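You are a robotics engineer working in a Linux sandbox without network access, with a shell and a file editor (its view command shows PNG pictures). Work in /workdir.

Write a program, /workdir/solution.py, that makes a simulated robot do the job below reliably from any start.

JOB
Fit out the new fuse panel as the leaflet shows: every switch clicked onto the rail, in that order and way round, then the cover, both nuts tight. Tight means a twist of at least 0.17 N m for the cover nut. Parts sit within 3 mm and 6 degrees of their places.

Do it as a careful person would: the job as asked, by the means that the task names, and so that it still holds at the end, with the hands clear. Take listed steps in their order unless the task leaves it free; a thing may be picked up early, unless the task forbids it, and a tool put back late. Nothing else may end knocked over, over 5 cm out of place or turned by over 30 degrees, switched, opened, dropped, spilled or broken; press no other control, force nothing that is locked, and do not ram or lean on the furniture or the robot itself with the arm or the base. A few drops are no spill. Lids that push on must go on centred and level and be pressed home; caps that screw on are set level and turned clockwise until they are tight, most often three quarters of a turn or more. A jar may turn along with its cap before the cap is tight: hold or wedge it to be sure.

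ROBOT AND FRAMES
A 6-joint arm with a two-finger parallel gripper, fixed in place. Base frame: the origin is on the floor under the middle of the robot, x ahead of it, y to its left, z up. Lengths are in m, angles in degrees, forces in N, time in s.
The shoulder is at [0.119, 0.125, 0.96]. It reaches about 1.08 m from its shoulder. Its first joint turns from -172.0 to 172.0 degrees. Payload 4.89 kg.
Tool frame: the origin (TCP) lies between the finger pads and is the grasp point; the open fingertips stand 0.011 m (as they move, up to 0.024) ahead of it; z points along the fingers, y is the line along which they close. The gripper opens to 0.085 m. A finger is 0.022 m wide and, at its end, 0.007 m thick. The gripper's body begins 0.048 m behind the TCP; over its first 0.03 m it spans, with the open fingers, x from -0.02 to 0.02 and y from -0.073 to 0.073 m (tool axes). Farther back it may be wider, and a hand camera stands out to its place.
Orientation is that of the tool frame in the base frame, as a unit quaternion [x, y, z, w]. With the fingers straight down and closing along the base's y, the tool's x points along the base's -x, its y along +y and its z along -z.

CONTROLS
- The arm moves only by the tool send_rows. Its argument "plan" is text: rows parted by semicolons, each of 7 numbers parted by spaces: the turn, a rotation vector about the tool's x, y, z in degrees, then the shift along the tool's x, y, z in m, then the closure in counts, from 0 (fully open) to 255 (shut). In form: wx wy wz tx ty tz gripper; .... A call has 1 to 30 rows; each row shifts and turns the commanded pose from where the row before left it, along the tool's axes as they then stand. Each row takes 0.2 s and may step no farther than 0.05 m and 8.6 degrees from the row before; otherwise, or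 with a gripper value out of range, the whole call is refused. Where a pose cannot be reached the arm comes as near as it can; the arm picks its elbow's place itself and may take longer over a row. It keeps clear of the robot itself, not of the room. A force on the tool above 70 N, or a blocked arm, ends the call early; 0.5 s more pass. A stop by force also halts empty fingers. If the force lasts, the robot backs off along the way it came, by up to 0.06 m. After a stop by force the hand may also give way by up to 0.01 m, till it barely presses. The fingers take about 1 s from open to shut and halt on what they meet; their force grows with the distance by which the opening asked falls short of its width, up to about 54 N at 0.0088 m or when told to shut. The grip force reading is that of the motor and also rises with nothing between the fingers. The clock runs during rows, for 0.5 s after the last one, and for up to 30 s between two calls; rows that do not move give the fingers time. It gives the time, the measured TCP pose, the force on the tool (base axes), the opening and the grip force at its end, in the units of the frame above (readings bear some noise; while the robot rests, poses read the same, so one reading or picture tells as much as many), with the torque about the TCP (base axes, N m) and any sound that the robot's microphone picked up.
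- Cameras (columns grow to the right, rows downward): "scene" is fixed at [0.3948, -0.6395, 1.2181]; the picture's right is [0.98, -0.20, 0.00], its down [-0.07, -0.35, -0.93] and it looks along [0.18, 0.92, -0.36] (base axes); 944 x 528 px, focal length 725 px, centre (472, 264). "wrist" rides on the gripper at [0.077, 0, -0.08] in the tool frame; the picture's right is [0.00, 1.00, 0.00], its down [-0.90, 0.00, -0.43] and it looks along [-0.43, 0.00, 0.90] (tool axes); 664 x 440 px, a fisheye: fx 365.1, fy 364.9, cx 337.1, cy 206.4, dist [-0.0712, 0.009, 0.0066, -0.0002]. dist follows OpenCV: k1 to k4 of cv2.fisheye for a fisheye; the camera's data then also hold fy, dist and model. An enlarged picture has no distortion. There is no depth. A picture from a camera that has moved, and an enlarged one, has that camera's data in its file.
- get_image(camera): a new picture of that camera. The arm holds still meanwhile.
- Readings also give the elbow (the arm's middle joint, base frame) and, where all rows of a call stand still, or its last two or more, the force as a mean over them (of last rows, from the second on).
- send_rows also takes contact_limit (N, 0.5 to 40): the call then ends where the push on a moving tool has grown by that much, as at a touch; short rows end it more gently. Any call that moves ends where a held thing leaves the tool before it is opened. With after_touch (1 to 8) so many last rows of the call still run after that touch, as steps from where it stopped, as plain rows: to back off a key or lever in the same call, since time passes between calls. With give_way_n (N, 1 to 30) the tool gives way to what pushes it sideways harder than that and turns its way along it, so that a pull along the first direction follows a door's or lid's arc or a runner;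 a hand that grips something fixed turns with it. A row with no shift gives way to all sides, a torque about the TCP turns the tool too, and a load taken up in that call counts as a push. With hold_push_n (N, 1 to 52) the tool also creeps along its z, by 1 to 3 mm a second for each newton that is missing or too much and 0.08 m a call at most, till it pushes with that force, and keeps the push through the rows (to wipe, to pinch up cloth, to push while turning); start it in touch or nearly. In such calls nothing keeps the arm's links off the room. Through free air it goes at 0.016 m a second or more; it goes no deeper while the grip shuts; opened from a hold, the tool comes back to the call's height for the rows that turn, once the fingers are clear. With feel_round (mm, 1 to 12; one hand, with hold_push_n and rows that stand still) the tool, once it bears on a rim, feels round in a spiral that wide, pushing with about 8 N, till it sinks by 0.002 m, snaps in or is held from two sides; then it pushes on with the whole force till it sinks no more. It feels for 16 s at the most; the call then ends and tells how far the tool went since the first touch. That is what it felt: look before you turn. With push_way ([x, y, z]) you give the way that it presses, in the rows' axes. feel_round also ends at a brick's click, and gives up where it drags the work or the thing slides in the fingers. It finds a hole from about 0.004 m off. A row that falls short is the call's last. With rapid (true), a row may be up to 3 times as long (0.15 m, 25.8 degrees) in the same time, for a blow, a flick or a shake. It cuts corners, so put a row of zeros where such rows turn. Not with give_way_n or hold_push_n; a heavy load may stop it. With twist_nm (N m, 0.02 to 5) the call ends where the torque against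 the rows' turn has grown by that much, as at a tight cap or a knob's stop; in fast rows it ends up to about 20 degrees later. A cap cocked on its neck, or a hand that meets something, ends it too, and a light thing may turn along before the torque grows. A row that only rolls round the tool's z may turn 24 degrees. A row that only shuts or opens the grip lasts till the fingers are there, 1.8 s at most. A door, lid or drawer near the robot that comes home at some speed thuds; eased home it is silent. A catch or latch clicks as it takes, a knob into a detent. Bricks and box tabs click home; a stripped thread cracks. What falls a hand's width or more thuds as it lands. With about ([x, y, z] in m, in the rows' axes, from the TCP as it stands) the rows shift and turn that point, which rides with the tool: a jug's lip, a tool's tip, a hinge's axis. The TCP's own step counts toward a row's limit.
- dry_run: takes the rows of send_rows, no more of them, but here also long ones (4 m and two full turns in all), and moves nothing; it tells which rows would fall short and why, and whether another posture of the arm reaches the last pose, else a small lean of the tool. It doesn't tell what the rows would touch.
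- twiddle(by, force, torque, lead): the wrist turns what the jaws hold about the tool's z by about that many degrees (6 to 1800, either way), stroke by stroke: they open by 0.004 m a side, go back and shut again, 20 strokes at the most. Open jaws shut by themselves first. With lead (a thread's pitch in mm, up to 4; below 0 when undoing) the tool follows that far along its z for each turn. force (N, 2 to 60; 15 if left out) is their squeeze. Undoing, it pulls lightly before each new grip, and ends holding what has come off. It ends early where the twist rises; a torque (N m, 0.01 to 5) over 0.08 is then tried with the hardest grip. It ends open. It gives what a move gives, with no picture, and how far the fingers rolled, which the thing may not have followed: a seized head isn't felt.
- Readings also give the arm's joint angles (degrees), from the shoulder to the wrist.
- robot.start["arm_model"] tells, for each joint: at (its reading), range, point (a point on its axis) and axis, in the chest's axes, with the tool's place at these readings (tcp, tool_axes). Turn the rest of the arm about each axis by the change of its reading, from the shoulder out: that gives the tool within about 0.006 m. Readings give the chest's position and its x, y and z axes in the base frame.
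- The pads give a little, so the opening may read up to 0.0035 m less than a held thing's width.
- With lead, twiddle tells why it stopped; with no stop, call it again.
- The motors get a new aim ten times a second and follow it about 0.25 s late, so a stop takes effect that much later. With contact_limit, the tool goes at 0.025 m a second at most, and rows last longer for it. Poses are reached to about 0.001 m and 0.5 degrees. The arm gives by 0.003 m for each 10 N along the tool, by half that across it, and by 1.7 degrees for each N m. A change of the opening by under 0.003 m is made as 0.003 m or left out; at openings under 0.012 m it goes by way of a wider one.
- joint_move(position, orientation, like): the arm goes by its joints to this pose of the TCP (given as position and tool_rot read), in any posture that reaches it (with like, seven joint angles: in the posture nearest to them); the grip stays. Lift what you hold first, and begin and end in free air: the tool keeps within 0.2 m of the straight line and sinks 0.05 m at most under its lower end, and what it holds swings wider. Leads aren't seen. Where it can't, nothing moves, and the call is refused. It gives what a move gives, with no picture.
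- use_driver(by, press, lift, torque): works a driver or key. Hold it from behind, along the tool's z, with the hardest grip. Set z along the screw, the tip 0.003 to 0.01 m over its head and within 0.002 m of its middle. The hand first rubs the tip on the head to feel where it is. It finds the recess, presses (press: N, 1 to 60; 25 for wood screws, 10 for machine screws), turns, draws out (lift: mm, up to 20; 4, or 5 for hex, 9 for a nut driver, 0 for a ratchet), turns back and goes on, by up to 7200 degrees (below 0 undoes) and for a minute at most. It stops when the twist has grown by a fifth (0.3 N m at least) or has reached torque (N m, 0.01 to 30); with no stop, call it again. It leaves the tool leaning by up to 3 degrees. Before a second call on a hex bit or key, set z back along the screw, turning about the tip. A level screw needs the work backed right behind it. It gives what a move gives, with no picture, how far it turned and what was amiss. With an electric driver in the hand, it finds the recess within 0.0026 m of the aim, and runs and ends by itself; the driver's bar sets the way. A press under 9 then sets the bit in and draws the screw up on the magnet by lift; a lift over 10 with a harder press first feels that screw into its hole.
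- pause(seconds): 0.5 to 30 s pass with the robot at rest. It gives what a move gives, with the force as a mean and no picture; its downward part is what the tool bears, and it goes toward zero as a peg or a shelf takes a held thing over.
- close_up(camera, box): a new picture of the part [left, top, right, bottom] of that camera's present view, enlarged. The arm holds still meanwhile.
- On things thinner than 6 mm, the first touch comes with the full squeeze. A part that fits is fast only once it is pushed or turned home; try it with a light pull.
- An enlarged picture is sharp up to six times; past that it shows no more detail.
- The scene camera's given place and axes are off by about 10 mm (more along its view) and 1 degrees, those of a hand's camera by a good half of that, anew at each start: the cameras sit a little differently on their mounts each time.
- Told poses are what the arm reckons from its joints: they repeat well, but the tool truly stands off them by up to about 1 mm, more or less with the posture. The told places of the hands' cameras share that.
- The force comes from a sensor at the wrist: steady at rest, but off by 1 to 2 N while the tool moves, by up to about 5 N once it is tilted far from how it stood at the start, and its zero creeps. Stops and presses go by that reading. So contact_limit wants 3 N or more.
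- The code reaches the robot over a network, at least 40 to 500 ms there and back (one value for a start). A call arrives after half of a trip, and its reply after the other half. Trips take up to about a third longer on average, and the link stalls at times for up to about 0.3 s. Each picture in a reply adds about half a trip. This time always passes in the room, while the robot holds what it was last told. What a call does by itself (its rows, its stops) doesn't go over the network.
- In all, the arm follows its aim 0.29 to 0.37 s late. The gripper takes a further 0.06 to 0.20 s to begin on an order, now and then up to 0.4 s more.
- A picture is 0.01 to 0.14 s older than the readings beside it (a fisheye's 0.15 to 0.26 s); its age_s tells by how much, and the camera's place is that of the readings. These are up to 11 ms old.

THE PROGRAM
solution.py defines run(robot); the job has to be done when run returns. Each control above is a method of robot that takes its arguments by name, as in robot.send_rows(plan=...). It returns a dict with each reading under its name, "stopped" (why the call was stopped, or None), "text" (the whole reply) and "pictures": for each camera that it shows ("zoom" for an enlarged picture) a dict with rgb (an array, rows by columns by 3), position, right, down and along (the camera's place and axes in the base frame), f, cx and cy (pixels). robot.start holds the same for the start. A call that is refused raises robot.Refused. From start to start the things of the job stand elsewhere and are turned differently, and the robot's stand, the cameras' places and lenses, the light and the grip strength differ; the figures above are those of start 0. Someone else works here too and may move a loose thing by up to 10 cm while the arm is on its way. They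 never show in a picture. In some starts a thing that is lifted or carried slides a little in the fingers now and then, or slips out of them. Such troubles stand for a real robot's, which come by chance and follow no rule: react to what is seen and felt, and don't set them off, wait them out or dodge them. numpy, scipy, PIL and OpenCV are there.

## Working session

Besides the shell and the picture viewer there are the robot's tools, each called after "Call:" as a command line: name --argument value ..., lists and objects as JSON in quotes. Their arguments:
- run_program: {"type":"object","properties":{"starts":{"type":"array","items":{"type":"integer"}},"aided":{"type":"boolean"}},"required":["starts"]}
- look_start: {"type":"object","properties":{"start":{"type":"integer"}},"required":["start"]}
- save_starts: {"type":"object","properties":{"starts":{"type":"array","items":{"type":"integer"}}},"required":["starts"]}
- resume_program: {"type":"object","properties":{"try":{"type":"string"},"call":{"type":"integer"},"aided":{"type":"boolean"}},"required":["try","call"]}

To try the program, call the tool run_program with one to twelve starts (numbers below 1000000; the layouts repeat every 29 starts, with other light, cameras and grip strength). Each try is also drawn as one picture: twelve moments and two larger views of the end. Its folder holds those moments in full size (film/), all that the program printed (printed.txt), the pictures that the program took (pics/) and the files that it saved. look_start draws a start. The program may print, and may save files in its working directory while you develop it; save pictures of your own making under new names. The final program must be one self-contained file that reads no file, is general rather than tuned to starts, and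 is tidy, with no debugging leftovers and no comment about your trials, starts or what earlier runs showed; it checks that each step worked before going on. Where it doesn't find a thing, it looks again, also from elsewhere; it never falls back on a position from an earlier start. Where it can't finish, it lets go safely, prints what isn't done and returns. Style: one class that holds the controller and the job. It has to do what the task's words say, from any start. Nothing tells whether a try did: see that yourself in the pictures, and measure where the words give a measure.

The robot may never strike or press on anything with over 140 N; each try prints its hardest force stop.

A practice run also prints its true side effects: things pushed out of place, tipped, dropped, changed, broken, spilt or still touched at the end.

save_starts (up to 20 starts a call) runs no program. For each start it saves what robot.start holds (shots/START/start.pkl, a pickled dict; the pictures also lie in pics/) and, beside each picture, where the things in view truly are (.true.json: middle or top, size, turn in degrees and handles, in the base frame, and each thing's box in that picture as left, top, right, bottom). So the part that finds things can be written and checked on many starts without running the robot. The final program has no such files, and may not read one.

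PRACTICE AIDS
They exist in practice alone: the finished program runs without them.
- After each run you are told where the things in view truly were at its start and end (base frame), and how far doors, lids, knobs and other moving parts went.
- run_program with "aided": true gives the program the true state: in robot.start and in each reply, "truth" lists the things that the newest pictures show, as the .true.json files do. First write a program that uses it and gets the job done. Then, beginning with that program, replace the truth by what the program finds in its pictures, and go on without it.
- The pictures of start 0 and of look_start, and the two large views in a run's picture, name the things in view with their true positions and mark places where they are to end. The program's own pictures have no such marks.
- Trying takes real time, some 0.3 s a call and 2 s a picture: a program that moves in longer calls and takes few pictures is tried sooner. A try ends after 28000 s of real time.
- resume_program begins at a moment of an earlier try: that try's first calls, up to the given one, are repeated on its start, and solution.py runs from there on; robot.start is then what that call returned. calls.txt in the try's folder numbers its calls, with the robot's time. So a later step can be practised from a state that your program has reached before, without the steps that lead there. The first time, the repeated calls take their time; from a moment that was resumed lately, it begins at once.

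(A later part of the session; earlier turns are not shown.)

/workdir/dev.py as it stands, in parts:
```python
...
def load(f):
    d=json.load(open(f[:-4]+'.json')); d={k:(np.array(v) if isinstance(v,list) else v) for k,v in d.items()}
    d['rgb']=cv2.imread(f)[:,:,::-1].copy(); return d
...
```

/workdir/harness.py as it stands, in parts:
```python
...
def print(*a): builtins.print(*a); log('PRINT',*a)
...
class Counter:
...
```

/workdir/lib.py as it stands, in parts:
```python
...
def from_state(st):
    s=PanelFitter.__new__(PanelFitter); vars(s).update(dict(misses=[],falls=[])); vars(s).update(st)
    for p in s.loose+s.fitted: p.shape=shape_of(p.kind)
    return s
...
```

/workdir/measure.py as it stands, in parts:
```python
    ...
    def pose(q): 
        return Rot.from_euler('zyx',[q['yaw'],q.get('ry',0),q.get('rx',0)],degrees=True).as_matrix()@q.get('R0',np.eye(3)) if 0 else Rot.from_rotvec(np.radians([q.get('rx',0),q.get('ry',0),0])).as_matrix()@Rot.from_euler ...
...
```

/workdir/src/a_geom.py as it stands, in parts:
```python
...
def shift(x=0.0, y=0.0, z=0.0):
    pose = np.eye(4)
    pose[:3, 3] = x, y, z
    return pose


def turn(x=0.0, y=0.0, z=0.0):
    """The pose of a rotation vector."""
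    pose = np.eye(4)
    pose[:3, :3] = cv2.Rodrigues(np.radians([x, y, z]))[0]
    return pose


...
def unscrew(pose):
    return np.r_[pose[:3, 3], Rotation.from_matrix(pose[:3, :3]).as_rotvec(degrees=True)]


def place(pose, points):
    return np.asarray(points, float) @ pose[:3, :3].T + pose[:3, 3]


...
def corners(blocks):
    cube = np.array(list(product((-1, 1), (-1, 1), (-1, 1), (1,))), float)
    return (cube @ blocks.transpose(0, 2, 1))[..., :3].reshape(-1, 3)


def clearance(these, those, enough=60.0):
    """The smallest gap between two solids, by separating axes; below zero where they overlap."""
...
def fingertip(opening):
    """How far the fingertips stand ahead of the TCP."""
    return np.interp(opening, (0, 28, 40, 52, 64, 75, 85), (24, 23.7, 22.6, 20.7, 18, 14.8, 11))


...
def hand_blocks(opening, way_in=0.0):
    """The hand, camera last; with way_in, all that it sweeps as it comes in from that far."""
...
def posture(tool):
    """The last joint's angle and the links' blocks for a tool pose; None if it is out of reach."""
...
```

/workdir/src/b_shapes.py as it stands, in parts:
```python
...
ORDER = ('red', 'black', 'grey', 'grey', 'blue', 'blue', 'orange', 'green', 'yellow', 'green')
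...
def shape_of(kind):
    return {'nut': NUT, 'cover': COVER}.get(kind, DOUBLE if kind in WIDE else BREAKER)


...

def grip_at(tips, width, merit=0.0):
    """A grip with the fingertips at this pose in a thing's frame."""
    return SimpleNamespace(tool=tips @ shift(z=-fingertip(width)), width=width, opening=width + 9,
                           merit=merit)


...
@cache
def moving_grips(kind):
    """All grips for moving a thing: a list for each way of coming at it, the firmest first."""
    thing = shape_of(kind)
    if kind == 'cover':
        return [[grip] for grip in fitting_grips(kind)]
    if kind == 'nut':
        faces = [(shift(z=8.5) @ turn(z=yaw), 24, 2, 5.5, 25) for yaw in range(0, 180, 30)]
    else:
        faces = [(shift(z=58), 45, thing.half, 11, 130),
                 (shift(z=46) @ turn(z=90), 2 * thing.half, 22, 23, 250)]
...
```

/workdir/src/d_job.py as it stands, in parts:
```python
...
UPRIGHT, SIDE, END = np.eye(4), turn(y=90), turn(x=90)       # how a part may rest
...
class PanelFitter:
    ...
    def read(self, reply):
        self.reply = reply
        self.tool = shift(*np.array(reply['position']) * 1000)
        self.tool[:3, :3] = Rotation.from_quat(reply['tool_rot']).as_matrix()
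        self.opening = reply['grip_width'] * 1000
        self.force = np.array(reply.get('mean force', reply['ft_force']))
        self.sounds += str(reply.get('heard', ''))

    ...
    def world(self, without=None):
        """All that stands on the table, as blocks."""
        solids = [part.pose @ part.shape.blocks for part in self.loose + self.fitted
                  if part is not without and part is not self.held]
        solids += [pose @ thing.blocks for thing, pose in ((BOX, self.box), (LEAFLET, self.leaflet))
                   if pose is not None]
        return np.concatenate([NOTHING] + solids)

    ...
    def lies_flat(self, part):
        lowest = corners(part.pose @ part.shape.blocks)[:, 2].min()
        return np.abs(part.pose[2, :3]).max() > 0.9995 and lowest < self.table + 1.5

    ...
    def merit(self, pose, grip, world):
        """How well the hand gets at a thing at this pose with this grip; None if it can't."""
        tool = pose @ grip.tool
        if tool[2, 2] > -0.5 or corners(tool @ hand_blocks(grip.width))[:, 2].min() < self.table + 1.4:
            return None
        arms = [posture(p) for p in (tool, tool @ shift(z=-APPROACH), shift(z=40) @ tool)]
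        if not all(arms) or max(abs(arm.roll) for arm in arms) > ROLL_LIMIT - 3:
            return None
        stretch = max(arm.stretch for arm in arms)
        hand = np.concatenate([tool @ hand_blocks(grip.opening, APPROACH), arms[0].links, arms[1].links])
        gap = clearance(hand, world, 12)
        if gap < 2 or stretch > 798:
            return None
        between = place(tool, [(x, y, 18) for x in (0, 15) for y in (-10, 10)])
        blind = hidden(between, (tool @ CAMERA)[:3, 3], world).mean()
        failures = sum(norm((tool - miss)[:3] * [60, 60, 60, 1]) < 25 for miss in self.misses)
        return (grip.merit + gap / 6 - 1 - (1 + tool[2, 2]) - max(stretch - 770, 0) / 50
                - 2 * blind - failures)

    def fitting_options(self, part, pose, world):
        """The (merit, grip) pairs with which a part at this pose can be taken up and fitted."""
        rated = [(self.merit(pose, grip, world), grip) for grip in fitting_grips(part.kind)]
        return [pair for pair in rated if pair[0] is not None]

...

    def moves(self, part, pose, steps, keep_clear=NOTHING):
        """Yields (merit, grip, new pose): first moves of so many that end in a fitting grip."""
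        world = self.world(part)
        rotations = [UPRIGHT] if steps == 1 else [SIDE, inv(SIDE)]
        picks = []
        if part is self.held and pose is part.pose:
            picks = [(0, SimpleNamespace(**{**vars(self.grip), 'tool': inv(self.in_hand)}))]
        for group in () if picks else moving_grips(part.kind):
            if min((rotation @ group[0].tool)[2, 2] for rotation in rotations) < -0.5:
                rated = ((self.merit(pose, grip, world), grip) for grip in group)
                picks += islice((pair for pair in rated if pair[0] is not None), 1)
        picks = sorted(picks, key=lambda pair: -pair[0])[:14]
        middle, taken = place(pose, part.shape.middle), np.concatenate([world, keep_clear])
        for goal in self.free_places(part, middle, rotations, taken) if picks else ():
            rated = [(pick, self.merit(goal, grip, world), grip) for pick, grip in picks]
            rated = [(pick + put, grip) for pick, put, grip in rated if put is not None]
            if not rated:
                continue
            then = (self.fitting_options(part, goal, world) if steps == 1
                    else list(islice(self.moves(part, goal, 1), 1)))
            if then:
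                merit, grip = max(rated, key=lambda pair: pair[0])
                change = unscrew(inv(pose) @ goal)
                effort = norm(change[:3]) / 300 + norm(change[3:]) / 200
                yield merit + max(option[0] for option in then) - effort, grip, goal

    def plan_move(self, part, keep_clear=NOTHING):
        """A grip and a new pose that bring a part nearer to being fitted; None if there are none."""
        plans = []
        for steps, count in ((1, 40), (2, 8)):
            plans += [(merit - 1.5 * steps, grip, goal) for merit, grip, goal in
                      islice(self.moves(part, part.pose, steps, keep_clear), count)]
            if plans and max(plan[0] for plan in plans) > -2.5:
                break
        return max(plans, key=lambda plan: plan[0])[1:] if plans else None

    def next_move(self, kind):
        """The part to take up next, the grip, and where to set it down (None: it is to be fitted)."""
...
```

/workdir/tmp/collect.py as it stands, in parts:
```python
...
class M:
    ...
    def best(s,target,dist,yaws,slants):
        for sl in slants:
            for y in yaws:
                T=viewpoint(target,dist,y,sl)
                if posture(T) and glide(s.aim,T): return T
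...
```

```bash
cd /workdir && cat > tmp/t_plan.py <<'EOF'
exec(open('/workdir/lib.py').read())
import sys,collections
for name,kind in eval(sys.argv[1]):
    s=from_state(pickle.load(open('/workdir/tmp/found_%s.pkl'%name,'rb')))
    part=[p for p in s.loose if p.kind==kind and not s.lies_flat(p)][0]; world=s.world(part); pose=part.pose
    print(name,'fitting',[round(m,2) for m,g in s.fitting_options(part,pose,world)])
    why=collections.Counter(); best=[]
    for group in moving_grips(kind):
        for grip in group:
            tool=pose@grip.tool
            if tool[2,2]>-.5: continue
            if corners(tool@hand_blocks(grip.width))[:,2].min()<s.table+1.4: why['table']+=1; continue
            arms=[posture(p) for p in (tool,tool@shift(z=-APPROACH),shift(z=40)@tool)]
            if not all(arms): why['reach']+=1; continue
            H=tool@hand_blocks(grip.opening,APPROACH)
            g=clearance(H,world,12); gl=clearance(np.concatenate([arms[0].links,arms[1].links]),world,12)
            best.append((round(min(g,gl),1),round(gl,1),grip.width,round(tool[2,2],2),round(max(a.stretch for a in arms)),[round(clearance(H[i:i+1],world,12)) for i in range(len(H))],round(clearance(H,s.leaflet@LEAFLET.blocks,12))))
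    print(why,len(best)); [print('  ',*b) for b in sorted(best,key=lambda b:-b[0])[:5]]
    t=time.time()
    try: p,g,goal=s.next_move(kind); print('plan',g.width,goal is not None and unscrew(inv(s.box)@goal),time.time()-t)
    except RuntimeError as e: print(e)
EOF
python3 tmp/t_plan.py "[('30_11_118','red'),('30_10_100','red'),('30_8_255','grey')]"
```

```text
30_11_118 fitting []
Counter({'reach': 189, 'table': 68}) 327
   -0.3 12 47 -0.97 761 [12, 12, 12, 12, 0, 4, 12, 12, 12, 12, 12, 12] 0
   -1.5 12 47 -0.97 760 [12, 12, 12, 12, -2, 3, 12, 12, 12, 12, 12, 12] -2
   -2.7 12 47 -0.92 736 [12, 12, 12, 12, -3, 2, 12, 12, 12, 12, 12, 12] -3
   -2.7 12 47 -0.92 736 [-3, 2, 12, 12, 12, 12, 12, 12, 12, 12, 12, -1] -3
   -2.7 12 47 -0.97 760 [12, 12, 12, 12, -3, 2, 12, 12, 12, 12, 12, 12] -3
no red part is in sight and within reach
30_10_100 fitting [np.float64(1.45), np.float64(0.95)]
Counter({'reach': 24}) 458
   12 12 45 -0.95 389 [12, 12, 12, 12, 12, 12, 12, 12, 12, 12, 12, 12] 12
   12 12 45 -0.95 389 [12, 12, 12, 12, 12, 12, 12, 12, 12, 12, 12, 12] 12
   12 12 45 -0.95 389 [12, 12, 12, 12, 12, 12, 12, 12, 12, 12, 12, 12] 12
   12 12 45 -0.95 389 [12, 12, 12, 12, 12, 12, 12, 12, 12, 12, 12, 12] 12
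   12 12 45 -0.95 389 [12, 12, 12, 12, 12, 12, 12, 12, 12, 12, 12, 12] 12
plan 45 False 0.002138853073120117
30_8_255 fitting [np.float64(0.84), np.float64(0.34)]
Counter() 402
   12 12 45 -0.99 493 [12, 12, 12, 12, 12, 12, 12, 12, 12, 12, 12, 12] 12
   12 12 45 -0.99 494 [12, 12, 12, 12, 12, 12, 12, 12, 12, 12, 12, 12] 12
   12 12 45 -0.99 493 [12, 12, 12, 12, 12, 12, 12, 12, 12, 12, 12, 12] 12
   12 12 45 -0.99 494 [12, 12, 12, 12, 12, 12, 12, 12, 12, 12, 12, 12] 12
   12 12 45 -0.98 526 [12, 12, 12, 12, 12, 12, 12, 12, 12, 12, 12, 12] 12
plan 45 False 0.002323627471923828
```

```bash
cd /workdir && python3 - <<'EOF'
p='/workdir/src/b_shapes.py'; s=open(p).read()
def rep(a,b):
    global s
    assert s.count(a)==1,a
    s=s.replace(a,b)
rep('''def grip_at(tips, width, merit=0.0):
    """A grip with the fingertips at this pose in a thing's frame."""
    return SimpleNamespace(tool=tips @ shift(z=-fingertip(width)), width=width, opening=width + 9,
                           merit=merit)''','''def grip_at(tips, width, merit=0.0, spare=9):
    """A grip with the fingertips at this pose in a thing's frame, opened by spare on the way in."""
    return SimpleNamespace(tool=tips @ shift(z=-fingertip(width)), width=width, opening=width + spare,
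                           merit=merit)''')
a=s.index("@cache\ndef moving_grips")
s=s[:a]+'''@cache
def moving_grips(kind, cramped):
    """Grips for moving a thing: a list for each way of coming at it, the firmest first.

    Those for cramped places open less, and make do with less of the pads, on any side.
    """
    thing = shape_of(kind)
    if kind == 'cover':
        faces = [(shift(x, 46, 11.5), 14, 14, 7.5, 150) for x in ((-80, -40, 0, 40, 80) if cramped else (0,))]
    elif kind == 'nut':
        faces = [(shift(z=8.5) @ turn(z=yaw), 24, 2, 5.5, 25) for yaw in range(0, 180, 30)]
        faces += [(shift(z=7) @ turn(z=yaw) @ turn(x=90), 14, 8, 8, 100) for yaw in (0,)]
    else:
        faces = [(shift(z=58), 45, thing.half, 11, 130),
                 (shift(z=46) @ turn(z=90), 2 * thing.half, 22, 23, 250)]
        faces += [(shift(0, y, 23.5) @ turn(x=90), 47, thing.half, 9.5, 160) for y in (-32, 32)]
    if cramped and kind in ORDER:
        faces += [(shift(0, y, 26) @ turn(z=90), 2 * thing.half, 13, 21, 250) for y in (-28, 0, 28)]
    groups = []
    for (frame, width, half_x, half_z, ample), angle in product(faces, range(0, 360, 10)):
        face = np.array(list(product(np.arange(1 - half_x, half_x, 2), [0],
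                                     np.arange(1 - half_z, half_z, 2))))
        x, _, z = place(inv(turn(y=angle) @ DOWN), face).T
        options = []
        for depth in range(-10, 15, 2):
            shares = [((4 * ((np.abs(x - side) < 11) & (z < depth)).sum() - abs(side) / 4) / ample, side)
                      for side in range(-18, 19, 3)]
            grips = (grip_at(frame @ turn(y=angle) @ DOWN @ shift(side, 0, depth), width, min(share, 2) - 2,
                             5 if cramped else 9)
                     for share, side in sorted(shares, reverse=True) if share > (0.55 if cramped else 1))
            options += islice((grip for grip in grips if clearance(
                grip.tool @ shift(z=1.3) @ hand_blocks(grip.opening, APPROACH), thing.blocks, 2) > 1.4),
                None if cramped else 1)
        options.sort(key=lambda grip: -grip.merit)
        if options:
            groups += [options, [SimpleNamespace(**{**vars(grip), 'tool': grip.tool @ turn(z=180)})
                                 for grip in options]]
    return groups
'''
s=s.replace("        faces += [(shift(z=7) @ turn(z=yaw) @ turn(x=90), 14, 8, 8, 100) for yaw in (0,)]\n","        faces += [(shift(z=7) @ turn(x=90), 14, 8, 8, 100)]\n")
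open(p,'w').write(s)

p='/workdir/src/d_job.py'; s=open(p).read()
rep("def moves(self, part, pose, steps, keep_clear=NOTHING):","def moves(self, part, pose, steps, cramped=False, keep_clear=NOTHING):")
rep("rotations = [UPRIGHT] if steps == 1 else [SIDE, inv(SIDE)]","rotations = ([UPRIGHT] if steps == 1 else [SIDE, inv(SIDE)] if not cramped\n                     else [SIDE, inv(SIDE), END, inv(END), UPRIGHT])")
rep("moving_grips(part.kind):","moving_grips(part.kind, cramped):")
rep('''        for steps, count in ((1, 40), (2, 8)):
            plans += [(merit - 1.5 * steps, grip, goal) for merit, grip, goal in
                      islice(self.moves(part, part.pose, steps, keep_clear), count)]
            if plans and max(plan[0] for plan in plans) > -2.5:
                break
''','''        for cramped, (steps, count) in product((False, True), ((1, 40), (2, 8))):
            if not plans or (not cramped and max(plan[0] for plan in plans) < -2.5):
                plans += [(merit - 1.5 * steps, grip, goal) for merit, grip, goal in
                          islice(self.moves(part, part.pose, steps, cramped, keep_clear), count)]
''')
rep("if gap < 2 or stretch > 798:","if gap < 1.5 or stretch > 798:")
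open(p,'w').write(s)
EOF
cat > tmp/t_plan.py <<'EOF'
exec(open('/workdir/lib.py').read())
import sys,collections
for k in ('red','grey','nut','cover'):
    for c in (False,True):
        t=time.time(); g=moving_grips(k,c); print(k,c,len(g),sum(map(len,g)),'%.1fs'%(time.time()-t))
for name,kind in eval(sys.argv[1]):
    s=from_state(pickle.load(open('/workdir/tmp/found_%s.pkl'%name,'rb')))
    t=time.time()
    try: p,g,goal=s.next_move(kind); print('plan',g.width,g.opening,g.merit,s.merit(p.pose,g,s.world(p)),goal is not None and unscrew(inv(s.box)@goal),time.time()-t)
    except RuntimeError as e: print(e,time.time()-t)
EOF
python3 tmp/t_plan.py "[('30_11_118','red')]"
```

```text
red False 206 1930 1.3s
red True 380 24448 3.4s
grey False 206 1372 1.0s
grey True 388 21468 2.9s
nut False 504 3540 0.4s
nut True 504 30300 1.7s
cover False 14 40 0.3s
cover True 128 2310 2.0s
plan 47 52 -1.3984375 -2.144282723689935 [-212.81  114.97   17.93  119.27   15.72 -119.27] 3.5923995971679688
```

```bash
cd /workdir && ls && wc src/* && cat src/d_job.py
```

```text
__pycache__
ab.py
dev.py
harness.py
layouts.py
lib.py
m2.py
m3.py
m4.py
measure.py
montage.py
pics
runs
shots
show.py
solution.py
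src
start0
summ.py
tmp
  203  1189  8332 src/a_geom.py
  220  1560 10838 src/b_shapes.py
  297  1997 16143 src/c_vision.py
  751  4595 39200 src/d_job.py
 1471  9341 74513 total


# ---------------------------------------------------------------- the controller and the job

UPRIGHT, SIDE, END = np.eye(4), turn(y=90), turn(x=90)       # how a part may rest
TABLE = 740.0                                                # a first guess; the box gives the height
ATTEMPTS = 8


class PanelFitter:
    """A step raises RuntimeError when it goes wrong; the job then looks round and tries it again."""

    def __init__(self, robot):
        self.robot = robot
        self.sounds = ''
        self.read(robot.start)
        self.aim, self.closure = self.tool, 0     # what the arm and the fingers were last told
        self.mount = np.eye(4)                    # the wrist camera's error on its mount
        self.table, self.box, self.leaflet = TABLE, None, None
        self.outline = np.zeros((0, 1, 2), np.float32)      # all within it is table
        self.loose, self.fitted = [], []          # parts: shape, pose, kind, misfits of the label
        self.held = self.grip = self.in_hand = None
        self.surveys = 0
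        self.in_doubt = False                     # whether the loose parts have to be found anew
        self.falls = []                           # spots where a part may have come down askew
        self.misses = []                          # tool poses of grips that went wrong

    # ------------------------------------------------------------ moving

    def read(self, reply):
        self.reply = reply
        self.tool = shift(*np.array(reply['position']) * 1000)
        self.tool[:3, :3] = Rotation.from_quat(reply['tool_rot']).as_matrix()
        self.opening = reply['grip_width'] * 1000
        self.force = np.array(reply.get('mean force', reply['ft_force']))
        self.sounds += str(reply.get('heard', ''))

    def send(self, poses, **limits):
        """Runs a row to each pose. Returns whether one of the limits ended the move."""
        for first in range(0, len(poses), 30):
            path = [self.aim] + poses[first:first + 30]
            steps = [unscrew(inv(a) @ b) for a, b in zip(path, path[1:])]
            plan = '; '.join('%.4f %.4f %.4f %.6f %.6f %.6f %d'
                             % (*step[3:], *step[:3] / 1000, self.closure) for step in steps)
            self.read(self.robot.send_rows(plan=plan, **limits))
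            stopped = self.reply['stopped'] or ''
            fell_short = 'out of reach' in self.reply['text']
            self.aim = self.tool if stopped or fell_short else path[-1]
            if "row's line" in stopped:
                way = (path[-1] - path[0])[:3, 3]
                left = (path[-1] - self.tool)[:3, 3] @ way / (way @ way + 1e-9)
                self.aim = shift(*-left * way) @ path[-1]
            if self.held and self.opening < self.grip.width - 5:
                row = np.argmin([norm(unscrew(inv(pose) @ self.tool)) for pose in path])
                self.falls.append(place(path[max(row - 1, 0)] @ self.in_hand, self.held.shape.middle))
                kind, self.held = self.held.kind, None
                raise RuntimeError(f'the {kind} part slipped out of the fingers')
            if 'asked' in stopped:
                return True
            if stopped or fell_short:
                raise RuntimeError(stopped or 'the arm fell short')
        return False

    def move(self, goal, step=45.0, **limits):
        poses = glide(self.aim, goal, step)
        if poses is None:
            raise RuntimeError('a straight move is out of reach')
        return self.send(poses + [goal] * (0 if limits else 2), **limits)      # still rows to settle

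    def nudge(self, change, step=45.0, **limits):
        """Moves by a change of pose in the base frame."""
        return self.move(change @ self.aim, step, **limits)

    def rise(self, height):
        """Goes straight up by this much, or as far as the arm reaches."""
        for part_way in np.arange(height, 0, -10):
            if glide(self.aim, shift(z=part_way) @ self.aim, 20):
                self.nudge(shift(z=part_way), 20)
                break

    def bring(self, goal):
        """Moves until the measured pose is the goal, taking up the play in the joints."""
        self.move(goal)
        for _ in range(3):
            error = unscrew(inv(self.tool) @ goal)
            if norm(error[:2]) < 0.35 and abs(error[2]) < 0.8 and norm(error[3:]) < 0.3:
                break
            self.move(self.aim @ screw(0.6 * error))

    def mend_aim(self):
        """In free air, draws the aim towards the measured pose; stops and pushes set them apart."""
        drift = unscrew(inv(self.aim) @ self.tool)
        gains = 1 if norm(drift[:3]) > 1.5 else 0.5, 1 if norm(drift[3:]) > 0.6 else 0.2
        self.aim = self.aim @ screw(drift * np.repeat(gains, 3))

    def set_fingers(self, opening):
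        self.closure = int(np.clip(round(255 * (1 - opening / WIDEST)), 0, 255))
        self.send([self.aim] * 2)

    def world(self, without=None):
        """All that stands on the table, as blocks."""
        solids = [part.pose @ part.shape.blocks for part in self.loose + self.fitted
                  if part is not without and part is not self.held]
        solids += [pose @ thing.blocks for thing, pose in ((BOX, self.box), (LEAFLET, self.leaflet))
                   if pose is not None]
        return np.concatenate([NOTHING] + solids)

    def route(self, goal):
        """A clear way to the goal, over all loose parts, as poses for rows; None if there is none."""
        if not posture(goal):
            return None
        world = np.concatenate([self.world(), [block(-2e3, 2e3, -2e3, 2e3, 0, self.table)]])
        load = np.concatenate([hand_blocks(round(self.opening)),
                               self.in_hand @ self.held.shape.blocks if self.held else NOTHING])

        def gap(pose):
            arm = posture(pose)
            return clearance(np.concatenate([pose @ load, arm.links if arm else NOTHING]), world, 20)

        ends = [(end, min(gap(end) - 1, 8)) for end in (self.aim, goal)]
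        if ends[1][1] < 1:
            return None

        def margin(pose):
            """The gap to keep: a wide one, but for the way straight up from the ends."""
            return min(18, *(least + 0.2 * norm((pose - end)[:2, 3]) + 12 * norm((pose - end)[:3, :3])
                             for end, least in ends))

        def clear(start, end):
            poses = glide(start, end, 15)
            return poses and all(gap(pose) >= margin(pose) for pose in poses)

        def raised(pose, height):
            lift = max(self.table + height - corners(pose @ load)[:, 2].min(), 0)
            inward = (SHOULDER - pose[:3, 3]) * [1, 1, 0]
            tries = [shift(*inward / norm(inward) * pull + [0, 0, lift]) @ pose
                     for pull in (0, 15, 40, 80, 140, -40, -90)]
            return next(filter(posture, tries), pose)

        for bend, height in product((None, 620, 500), (96, 115, 145, 180, 220, 270, 330)):
            stops = [self.aim, raised(self.aim, height), raised(goal, height), goal]
            if bend:
                middle = (stops[1][:3, 3] + stops[2][:3, 3]) / 2 - SHOULDER
                middle[:2] *= bend / norm(middle[:2])
                stops.insert(2, shift(*SHOULDER + middle) @ turn(z=heading(middle)) @ DOWN)
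            legs = [leg for leg in zip(stops, stops[1:]) if norm(leg[0] - leg[1]) > 1e-6]
            if all(clear(*leg) for leg in legs):
                return [pose for leg in legs for pose in glide(*leg) + [leg[1]]] + [goal] * 2
        return None

    def travel(self, goal):
        self.mend_aim()
        poses = self.route(goal)
        if poses is None:
            raise RuntimeError('there is no clear way for the arm')
        self.send(poses)
        self.mend_aim()
        if norm(unscrew(inv(self.aim) @ goal)) > 1.5:
            self.move(goal)

    # ------------------------------------------------------------ looking

    def picture(self):
        reply = self.robot.close_up(camera='wrist', box=[132, 6, 532, 406])
        self.sounds += str(reply.get('heard', ''))
        hand = grown(hand_blocks(round(self.opening))[:-1], 5 if self.box is None else 0.5)
        view = make_view(reply['pictures']['zoom'], self.tool @ hand)
        view.pose = view.told @ self.mount
        return view

    def look_from(self, poses):
        """A picture from the first of these poses that the arm can get to, in a list."""
        self.mend_aim()
        for route in filter(None, map(self.route, poses)):
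            self.send(route)
            return [self.picture()]
        return []

    def survey(self):
        """Pictures of the whole bench from above, each time from other places than the last."""
        self.set_fingers(WIDEST)
        stagger, side = ((0, 150), (11, 190), (-9, 135))[self.surveys % 3]
        self.surveys += 1
        stations = [(540, a) for a in (-12, 14, 40, 66)] + [(810, a) for a in (66, 46, 27, 8, -12)]
        views = []
        for radius, angle in stations:
            target = place(shift(*SHOULDER[:2], self.table) @ turn(z=angle + stagger), [radius, 0, 0])
            views += self.look_from(viewpoint(target, 490, angle + stagger + side, slant)
                                    for slant in (0, 6, 12, 18))
        return views

    def look_about(self, spot):
        """Close pictures of a spot from all sides."""
        self.set_fingers(WIDEST)
        target = np.r_[spot[:2], self.table + 30]
        views = []
        for side in range(-150, 151, 50):
            views += self.look_from(viewpoint(target, distance, heading(spot) + side, slant)
                                    for distance in (330, 400) for slant in (24, 15, 33, 5))
        return views

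    def find_box(self, views):
        """Finds the box, as well as an uncalibrated camera allows."""
        guesses = []
        for view in views:
            scan = view_scan([view], shift(*view.pose[:2, 3], self.table), (1100, 1100), 4)
            guesses += [(*guess, view) for guess in sweep(BOX, UPRIGHT, scan, 1, 180)]
        guesses.sort(key=lambda guess: -guess[0])
        fits = [fit(BOX, pose, [view], [6, 6, 14, 0.7, 0.7, 1.5]) for _, pose, view in guesses[:4]]
        box, support, count = max(fits, key=lambda found: found[1] * found[2], default=(None, 0, 0))
        if support < 0.55 or count < 400:
            raise RuntimeError('the box was not found')
        self.box = box if box[:2, 1] @ box[:2, 3] > 0 else box @ BOX.twin

    def find_leaflet(self, views):
        box = self.box @ BOX.blocks
        scan = view_scan(views, self.box @ shift(y=220), (1300, 900), 4, box)
        fits = [fit(LEAFLET, pose, views, [25, 6, 0, 0, 0, 2], box, pose, 2)
                for _, pose in sweep(LEAFLET, turn(z=-30), scan, 4, 60)]
        pose, support, _ = max(fits, key=lambda found: found[1])
        if support < 0.6:
            raise RuntimeError('the leaflet was not found')
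        self.leaflet = pose

    def calibrate(self, views, slack):
        """Measures the camera's mount, the box's pose and the table's height together."""
        fits = [(view, *fit(BOX, self.box, [view], slack)) for view in views]
        sightings = [(view, pose) for view, pose, support, count in fits
                     if support > 0.55 and count > 400]
        self.mount, self.box, misfit = mount_and_box(sightings, self.box)
        self.table = self.box[2, 3]
        for view in views:
            view.pose = view.told @ self.mount
        return len(sightings) >= 6 and misfit < 1

    def missing(self, parts=None):
        """The kinds that the job needs and that aren't among these parts, or among all known ones."""
        kinds = list(ORDER) + ['cover', 'nut', 'nut']
        for part in self.fitted + self.loose if parts is None else parts:
            kinds.remove(part.kind)
        return kinds

    def lacks(self, thing):
        return any(shape_of(kind) is thing for kind in self.missing())

    def share_out_kinds(self):
        """Gives the loose parts the kinds still to be fitted, as their labels' colours suit best."""
        kinds = self.missing(self.fitted)
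        costs = [[part.misfits.get(kind, 1e3) for kind in kinds] for part in self.loose]
        for i, j in zip(*linear_sum_assignment(costs)):
            self.loose[i].kind = kinds[j]

    def has_room(self, thing, pose, others, overlap):
        """Whether a shape can be at this pose without going into the table or other things."""
        blocks = pose @ thing.blocks
        return corners(blocks)[:, 2].min() > self.table - overlap and clearance(blocks, others) > -overlap

    def adopt(self, guesses, views, least):
        """Adds the missing parts that the views bear out, from guesses of (shape, pose, slack)."""
        known = self.world()
        found = [(thing, *fit(thing, start, views, slack, known, grain=0.5))
                 for thing, pose, slack in guesses for start in (pose, pose @ thing.twin)]
        for thing, pose, support, count in sorted(found, key=lambda hit: -hit[2]):
            others = self.world()
            if (support > least and count > 30 and self.lacks(thing)
                    and self.has_room(thing, pose, others, 2.5)
                    and (thing is not NUT or is_brass(pose, views, others))):
                misfits = label_misfits(thing, pose, views, others)
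                self.loose.append(SimpleNamespace(shape=thing, pose=pose, kind=None, misfits=misfits))
                self.share_out_kinds()

    def search_table(self, views):
        """Looks for missing parts that rest flat on the table."""
        small = [(BREAKER, UPRIGHT, 24), (BREAKER, SIDE, 8), (DOUBLE, UPRIGHT, 8), (DOUBLE, SIDE, 8),
                 (NUT, UPRIGHT, 14), (NUT, SIDE, 6)]
        for cell, rests in ((4, [(COVER, UPRIGHT, 2)]), (2.5, small)):
            known, guesses = self.world(), []
            scan = view_scan(views, self.box, (1450, 900), cell, known)
            for thing, rotation, count in rests:
                span = 360 if rotation is SIDE else 1 if thing is NUT else 180
                slack = [3, 3, 0, 0, 0, min(4, span / 4, 240 / thing.radius)]
                if self.lacks(thing):
                    guesses += [(thing, pose, slack) for _, pose
                                in sweep(thing, resting(thing, rotation), scan, count, span)
                                if self.has_room(thing, pose, known, 5)]
            self.adopt(guesses, views, 0.54)

    def search_about(self, spot):
        """Looks closely at the parts near a spot, and for missing ones that lie there in any way."""
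        views = self.look_about(spot)
        for part in [part for part in self.loose if norm(part.pose[:2, 3] - spot[:2]) < 130]:
< truncated lines 318-480 >
...oving_grips(part.kind, cramped):
            if min((rotation @ group[0].tool)[2, 2] for rotation in rotations) < -0.5:
                rated = ((self.merit(pose, grip, world), grip) for grip in group)
                picks += islice((pair for pair in rated if pair[0] is not None), 1)
        picks = sorted(picks, key=lambda pair: -pair[0])[:14]
        middle, taken = place(pose, part.shape.middle), np.concatenate([world, keep_clear])
        for goal in self.free_places(part, middle, rotations, taken) if picks else ():
            rated = [(pick, self.merit(goal, grip, world), grip) for pick, grip in picks]
            rated = [(pick + put, grip) for pick, put, grip in rated if put is not None]
            if not rated:
                continue
            then = (self.fitting_options(part, goal, world) if steps == 1
                    else list(islice(self.moves(part, goal, 1), 1)))
            if then:
                merit, grip = max(rated, key=lambda pair: pair[0])
                change = unscrew(inv(pose) @ goal)
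                effort = norm(change[:3]) / 300 + norm(change[3:]) / 200
                yield merit + max(option[0] for option in then) - effort, grip, goal

    def plan_move(self, part, keep_clear=NOTHING):
        """A grip and a new pose that bring a part nearer to being fitted; None if there are none."""
        plans = []
        for cramped, (steps, count) in product((False, True), ((1, 40), (2, 8))):
            if not plans or (not cramped and max(plan[0] for plan in plans) < -2.5):
                plans += [(merit - 1.5 * steps, grip, goal) for merit, grip, goal in
                          islice(self.moves(part, part.pose, steps, cramped, keep_clear), count)]
        return max(plans, key=lambda plan: plan[0])[1:] if plans else None

    def next_move(self, kind):
        """The part to take up next, the grip, and where to set it down (None: it is to be fitted)."""
        wanted = [part for part in self.loose if part.kind == kind]
        askew = sorted((part for part in self.loose if not self.lies_flat(part)),
                       key=lambda part: -place(part.pose, part.shape.middle)[2])
        for parts in [[part] for part in askew] + [wanted]:
            options = [(merit, part, grip) for part in parts if part.kind == kind
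                       for merit, grip in self.fitting_options(part, part.pose, self.world(part))]
            if options:
                return *max(options, key=lambda option: option[0])[1:], None
            for part in parts:
                if plan := self.plan_move(part):
                    return part, *plan
        for part in wanted:                       # hemmed in: a neighbour has to go
            room = shift(*part.pose[:3, 3]) @ block(-130, 130, -130, 130, -100, 100)[None]
            for other in self.loose:
                if other is not part and norm((other.pose - part.pose)[:2, 3]) < 130:
                    if plan := self.plan_move(other, room):
                        return other, *plan
        raise RuntimeError(f'no {kind} part is in sight and within reach')

    # ------------------------------------------------------------ handling

    def reach(self, part, grip):
        """Brings the open fingers in line with a part; returns a picture of it."""
        self.set_fingers(grip.opening)
        self.travel(part.pose @ grip.tool @ shift(z=-APPROACH))
        return self.confirm(part)

    def grasp(self, part, grip):
        tool = part.pose @ grip.tool
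        self.move(tool @ shift(z=-32))
        try:
            if self.move(tool, 8, contact_limit=6):
                raise RuntimeError(f'the fingers met something on the way to the {part.kind} part')
            self.confirm(part, 2.5)
            if (abs(inv(self.tool) @ part.pose @ grip.tool)[:3, 3] > (4, 3, 4.5)).any():
                raise RuntimeError(f'the {part.kind} part is not between the fingers')
            self.set_fingers(0)
            if abs(self.opening - grip.width) > 3.5:
                raise RuntimeError(f'the fingers did not close on the {part.kind} part')
        except RuntimeError:
            self.falls.append(part.pose[:3, 3])
            self.let_go(grip.opening)
            raise
        self.held, self.grip, self.in_hand = part, grip, inv(self.tool) @ part.pose
        self.in_hand[1, 3] -= (inv(self.tool) @ part.pose @ grip.tool)[1, 3]    # the fingers centre it
        if self.nudge(shift(z=14), 6, contact_limit=40):
            self.let_go(grip.opening)
            raise RuntimeError(f'the {part.kind} part is stuck')
        self.nudge(shift(z=26))

    def let_go(self, opening):
        """Opens the fingers and draws them back."""
        self.held = None
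        self.set_fingers(opening)
        self.move(self.aim @ shift(z=-APPROACH), 20)

    def set_down(self, pose):
        part = self.held
        self.travel(shift(z=35) @ pose @ inv(self.in_hand))
        for height in (9, 4):
            if self.measure_held(self.picture()):
                self.move(shift(z=height) @ pose @ inv(self.in_hand))
        self.move(shift(z=-6) @ pose @ inv(self.in_hand), 1.5, contact_limit=4)
        part.pose = pose
        self.let_go(self.grip.opening)
        self.confirm(part)

    def fetch(self, kind):
        """Takes up a part of this kind in a fitting grip, first setting it upright if need be."""
        if self.in_doubt:
            self.take_stock(self.survey())
        for _ in range(10):
            part, grip, goal = self.next_move(kind)
            self.misses.append(part.pose @ grip.tool)         # stays there if this goes wrong
            view = self.reach(part, grip)
            if goal is not None or self.inspect(part, view):
                self.grasp(part, grip)
            if goal is not None:
                self.set_down(goal)
            self.misses.pop()
            if self.held:
                return
        raise RuntimeError(f'no {kind} part could be brought into a fitting grip')

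    def hover(self, pose_in_box, box):
        """The tool's pose that puts the held part at this pose in the box."""
        return box @ pose_in_box @ inv(self.in_hand)

    def leave_fitted(self, pose):
        """Lets go of the held part, which now belongs to the panel."""
        part = self.held
        part.pose = pose
        self.loose = [other for other in self.loose if other is not part]
        self.fitted.append(part)
        self.let_go(self.opening + 5.5)

    def check_last_fitted(self):
        if not self.in_place(self.fitted[-1]):
            part = self.fitted.pop()
            self.falls.append(part.pose[:3, 3])
            raise RuntimeError(f'the {part.kind} part does not sit in its place')

    def recover(self):
        """Frees the hand after a mishap, and puts down what it still holds."""
        self.in_doubt = True
        if not self.held and self.closure == 255:
            self.set_fingers(self.opening + 6)
        self.rise(40)
        if self.held:
            self.held.pose = self.tool @ self.in_hand
            plan = self.plan_move(self.held)
            if not plan:
                raise RuntimeError(f'there is no place to put the {self.held.kind} part down')
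            self.set_down(plan[1])

    # ------------------------------------------------------------ the job

    def get_bearings(self):
        """Finds the box, the leaflet's stand and the parts, and calibrates the camera on the box."""
        self.box = self.leaflet = None
        self.mount, self.table = np.eye(4), TABLE
        self.rise(self.table + 370 - self.aim[2, 3])
        views = self.survey()
        self.find_box(views)
        self.calibrate(views, [12, 12, 12, 1, 1, 1.5])
        self.find_leaflet(views)
        close, middle, yaw = [], place(self.box, BOX.middle), heading(self.box[:3, 0])
        for side, slant in ((180, 0), (180, 35), (135, 15), (90, 30), (45, 15), (0, 35), (-45, 15)):
            close += self.look_from(viewpoint(middle, 300, yaw + side, slant + more) for more in (0, 10, 20))
        self.calibrate(views + close, [10, 10, 10, 1, 1, 1.5])
        if not self.calibrate(views + close, [2, 2, 2, 0.4, 0.4, 0.4]):
            raise RuntimeError('the pictures of the box do not agree')
        self.find_leaflet(views)
        self.take_stock(views)

    def fit_switch(self, index):
        self.fetch(ORDER[index])
        slot = slot_of(index)
        low = STOP_TOP - SEAT + 4 if index == len(ORDER) - 1 else 10
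        self.travel(self.hover(shift(3, 0, LEVER_TOP + 10) @ slot, self.box))
        box = self.sight()
        self.move(self.hover(shift(3, 0, LEVER_TOP + 2) @ slot, box))
        if self.move(self.hover(shift(3, 0, low) @ slot, box), 10, contact_limit=8):
            raise RuntimeError('the switch met something on its way into the box')
        for x, y in ((0, 0), (0, 0), (-0.4, 0.8), (-0.4, -0.8), (0.6, 0), (0, 1.6), (0, -1.6)):
            seat = self.hover(shift(x, y) @ slot, self.sight())
            self.bring(shift(z=low) @ seat)
            self.sounds = ''
            self.nudge(shift(z=-low - 1.5), 2, contact_limit=7)
            if self.tool[2, 3] - seat[2, 3] < 3 and self.press_home():
                self.leave_fitted(self.box @ slot)
                return self.check_last_fitted()
            self.nudge(shift(z=seat[2, 3] + low - self.aim[2, 3]))
        raise RuntimeError('the switch did not click onto the rail')

    def press_home(self):
        """Pushes harder and harder, straight down, and eases off; returns whether the switch clicked."""
        rest = self.aim
        while 'snap' not in self.sounds and self.force[2] < 56 and rest[2, 3] - self.aim[2, 3] < 35:
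            self.nudge(shift(*0.08 * self.force[:2], -np.clip((56 - self.force[2]) / 4, 1.5, 5)), 2.5)
        self.move(shift(z=self.tool[2, 3] - rest[2, 3] + 0.5) @ rest, 5)
        return 'snap' in self.sounds

    def fit_cover(self):
        self.fetch('cover')
        seat = shift(z=RIM)
        high, low = SEAT + LEVER_TOP - RIM + 5, SEAT + NOSE_TOP - RIM + 2.5
        self.travel(self.hover(shift(z=high + 12) @ seat, self.box))
        box = self.sight()
        self.move(self.hover(shift(z=high) @ seat, box))
        for x, y, yaw in ((0, 0, 0), (0, 0, 0), (0.7, 0, 0), (-0.7, 0, 0), (0, 0.7, 0), (0, -0.7, 0),
                          (0, 0, 0.3), (0, 0, -0.3)):
            goal = self.hover(shift(x, y) @ turn(z=yaw) @ seat, self.sight())
            self.bring(shift(z=low) @ goal)
            self.nudge(shift(z=-low - 2), 2, contact_limit=6)
            if self.tool[2, 3] - goal[2, 3] < 2:
                self.leave_fitted(self.box @ seat)
                return self.check_last_fitted()
            self.nudge(shift(z=goal[2, 3] + low - self.aim[2, 3]))
        raise RuntimeError('the cover did not go over the switches and studs')

    def start_nut(self, side):
        """Sets a nut on its stud and gives it most of a turn."""
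        def over_stud(box, yaw, x, y, height):
            spot = place(box, [STUD_X * side + x, y, STUD_TOP + height])
            return shift(*spot) @ turn(z=yaw) @ DOWN @ shift(*-self.in_hand[:3, 3])

        self.fetch('nut')
        wound = min(range(0, 360, 5),             # the yaw that leaves the last joint most of a turn
                    key=lambda yaw: abs(roll_of(over_stud(self.box, yaw, 0, 0, 0)) + 163))
        self.travel(over_stud(self.box, wound, 0, 0, 25))
        self.move(over_stud(self.sight(), wound, 0, 0, 5))
        for x, y in ((0, 0), (0, 0), (1, 0), (-1, 0), (0, 1), (0, -1)):
            self.bring(over_stud(self.sight(), wound, x, y, 4))
            above = self.tool[2, 3]
            self.nudge(shift(z=-15), 1.5, contact_limit=4)
            self.send([self.aim] * 4, hold_push_n=5)
            if above - self.tool[2, 3] > 10:
                break
            self.nudge(shift(z=above - self.tool[2, 3] + 3))
            self.mend_aim()
        else:
            raise RuntimeError('the nut did not go onto its stud')
        start = self.aim
        if self.send([start @ turn(z=12 * i) for i in range(1, 27)], hold_push_n=5, twist_nm=0.15):
            self.move(start)
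            raise RuntimeError('the nut binds on its stud')
        self.leave_fitted(shift(*(self.tool @ self.in_hand)[:2, 3], self.table + RIM + 3))

    def tighten_nut(self):
        """Screws the last nut down in short strokes, which keep the fingers off the switch beside it."""
        nut = self.fitted[-1]
        axis = nut.pose @ shift(z=6 + fingertip(24)) @ turn(z=heading(self.box[:3, 0]))
        middle = min((axis @ turn(z=yaw) @ DOWN for yaw in (0, 180)), key=lambda pose: abs(roll_of(pose)))
        self.set_fingers(30)
        self.travel(shift(z=35) @ middle)
        if self.move(middle, 5, contact_limit=6):
            raise RuntimeError('the fingers did not get down to the nut')
        for _ in range(45):
            self.move(middle @ turn(z=-36))
            self.set_fingers(0)
            idle = self.reply['moment'][2]
            stroke = [middle @ turn(z=angle) @ shift(z=1) for angle in range(-27, 37, 9)]
            tight = self.send(stroke, twist_nm=0.25) and idle - self.reply['moment'][2] > 0.2
            self.set_fingers(30)
            if tight:
                break
        self.rise(60)
        if not (tight and self.in_place(nut)):
            raise RuntimeError('the nut is not tight down on the cover')

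    def attempt(self, name, step):
        """Runs a step until it works; returns whether it did."""
        for attempt in range(ATTEMPTS):
            try:
                if attempt:
                    self.recover()
                step()
                return True
            except (RuntimeError, self.robot.Refused) as trouble:
                print(f'{name}: {trouble}')
        return False

    def withdraw(self):
        """Leaves the hand empty and clear of the work."""
        if self.held:
            self.nudge(shift(z=self.table + 25 - self.aim[2, 3]), 4, contact_limit=4)
            self.let_go(self.grip.opening)
        self.rise(self.table + 260 - self.aim[2, 3])

    def run(self):
        steps = [('finding the box and the parts', self.get_bearings)]
        steps += [(f'switch {index + 1} ({kind})', partial(self.fit_switch, index))
                  for index, kind in enumerate(ORDER)]
        steps += [('the cover', self.fit_cover)]
        for name, side in (('left', -1), ('right', 1)):
            steps += [(f'starting the {name} nut', partial(self.start_nut, side)),
                      (f'tightening the {name} nut', self.tighten_nut)]
        while steps and self.attempt(*steps[0]):
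            steps.pop(0)
        if steps:
            self.attempt('freeing the hand', self.recover)
        self.attempt('withdrawing', self.withdraw)
        print('Not done: ' + ', '.join(name for name, _ in steps) if steps else 'The panel is fitted out.')


def run(robot):
    PanelFitter(robot).run()
```

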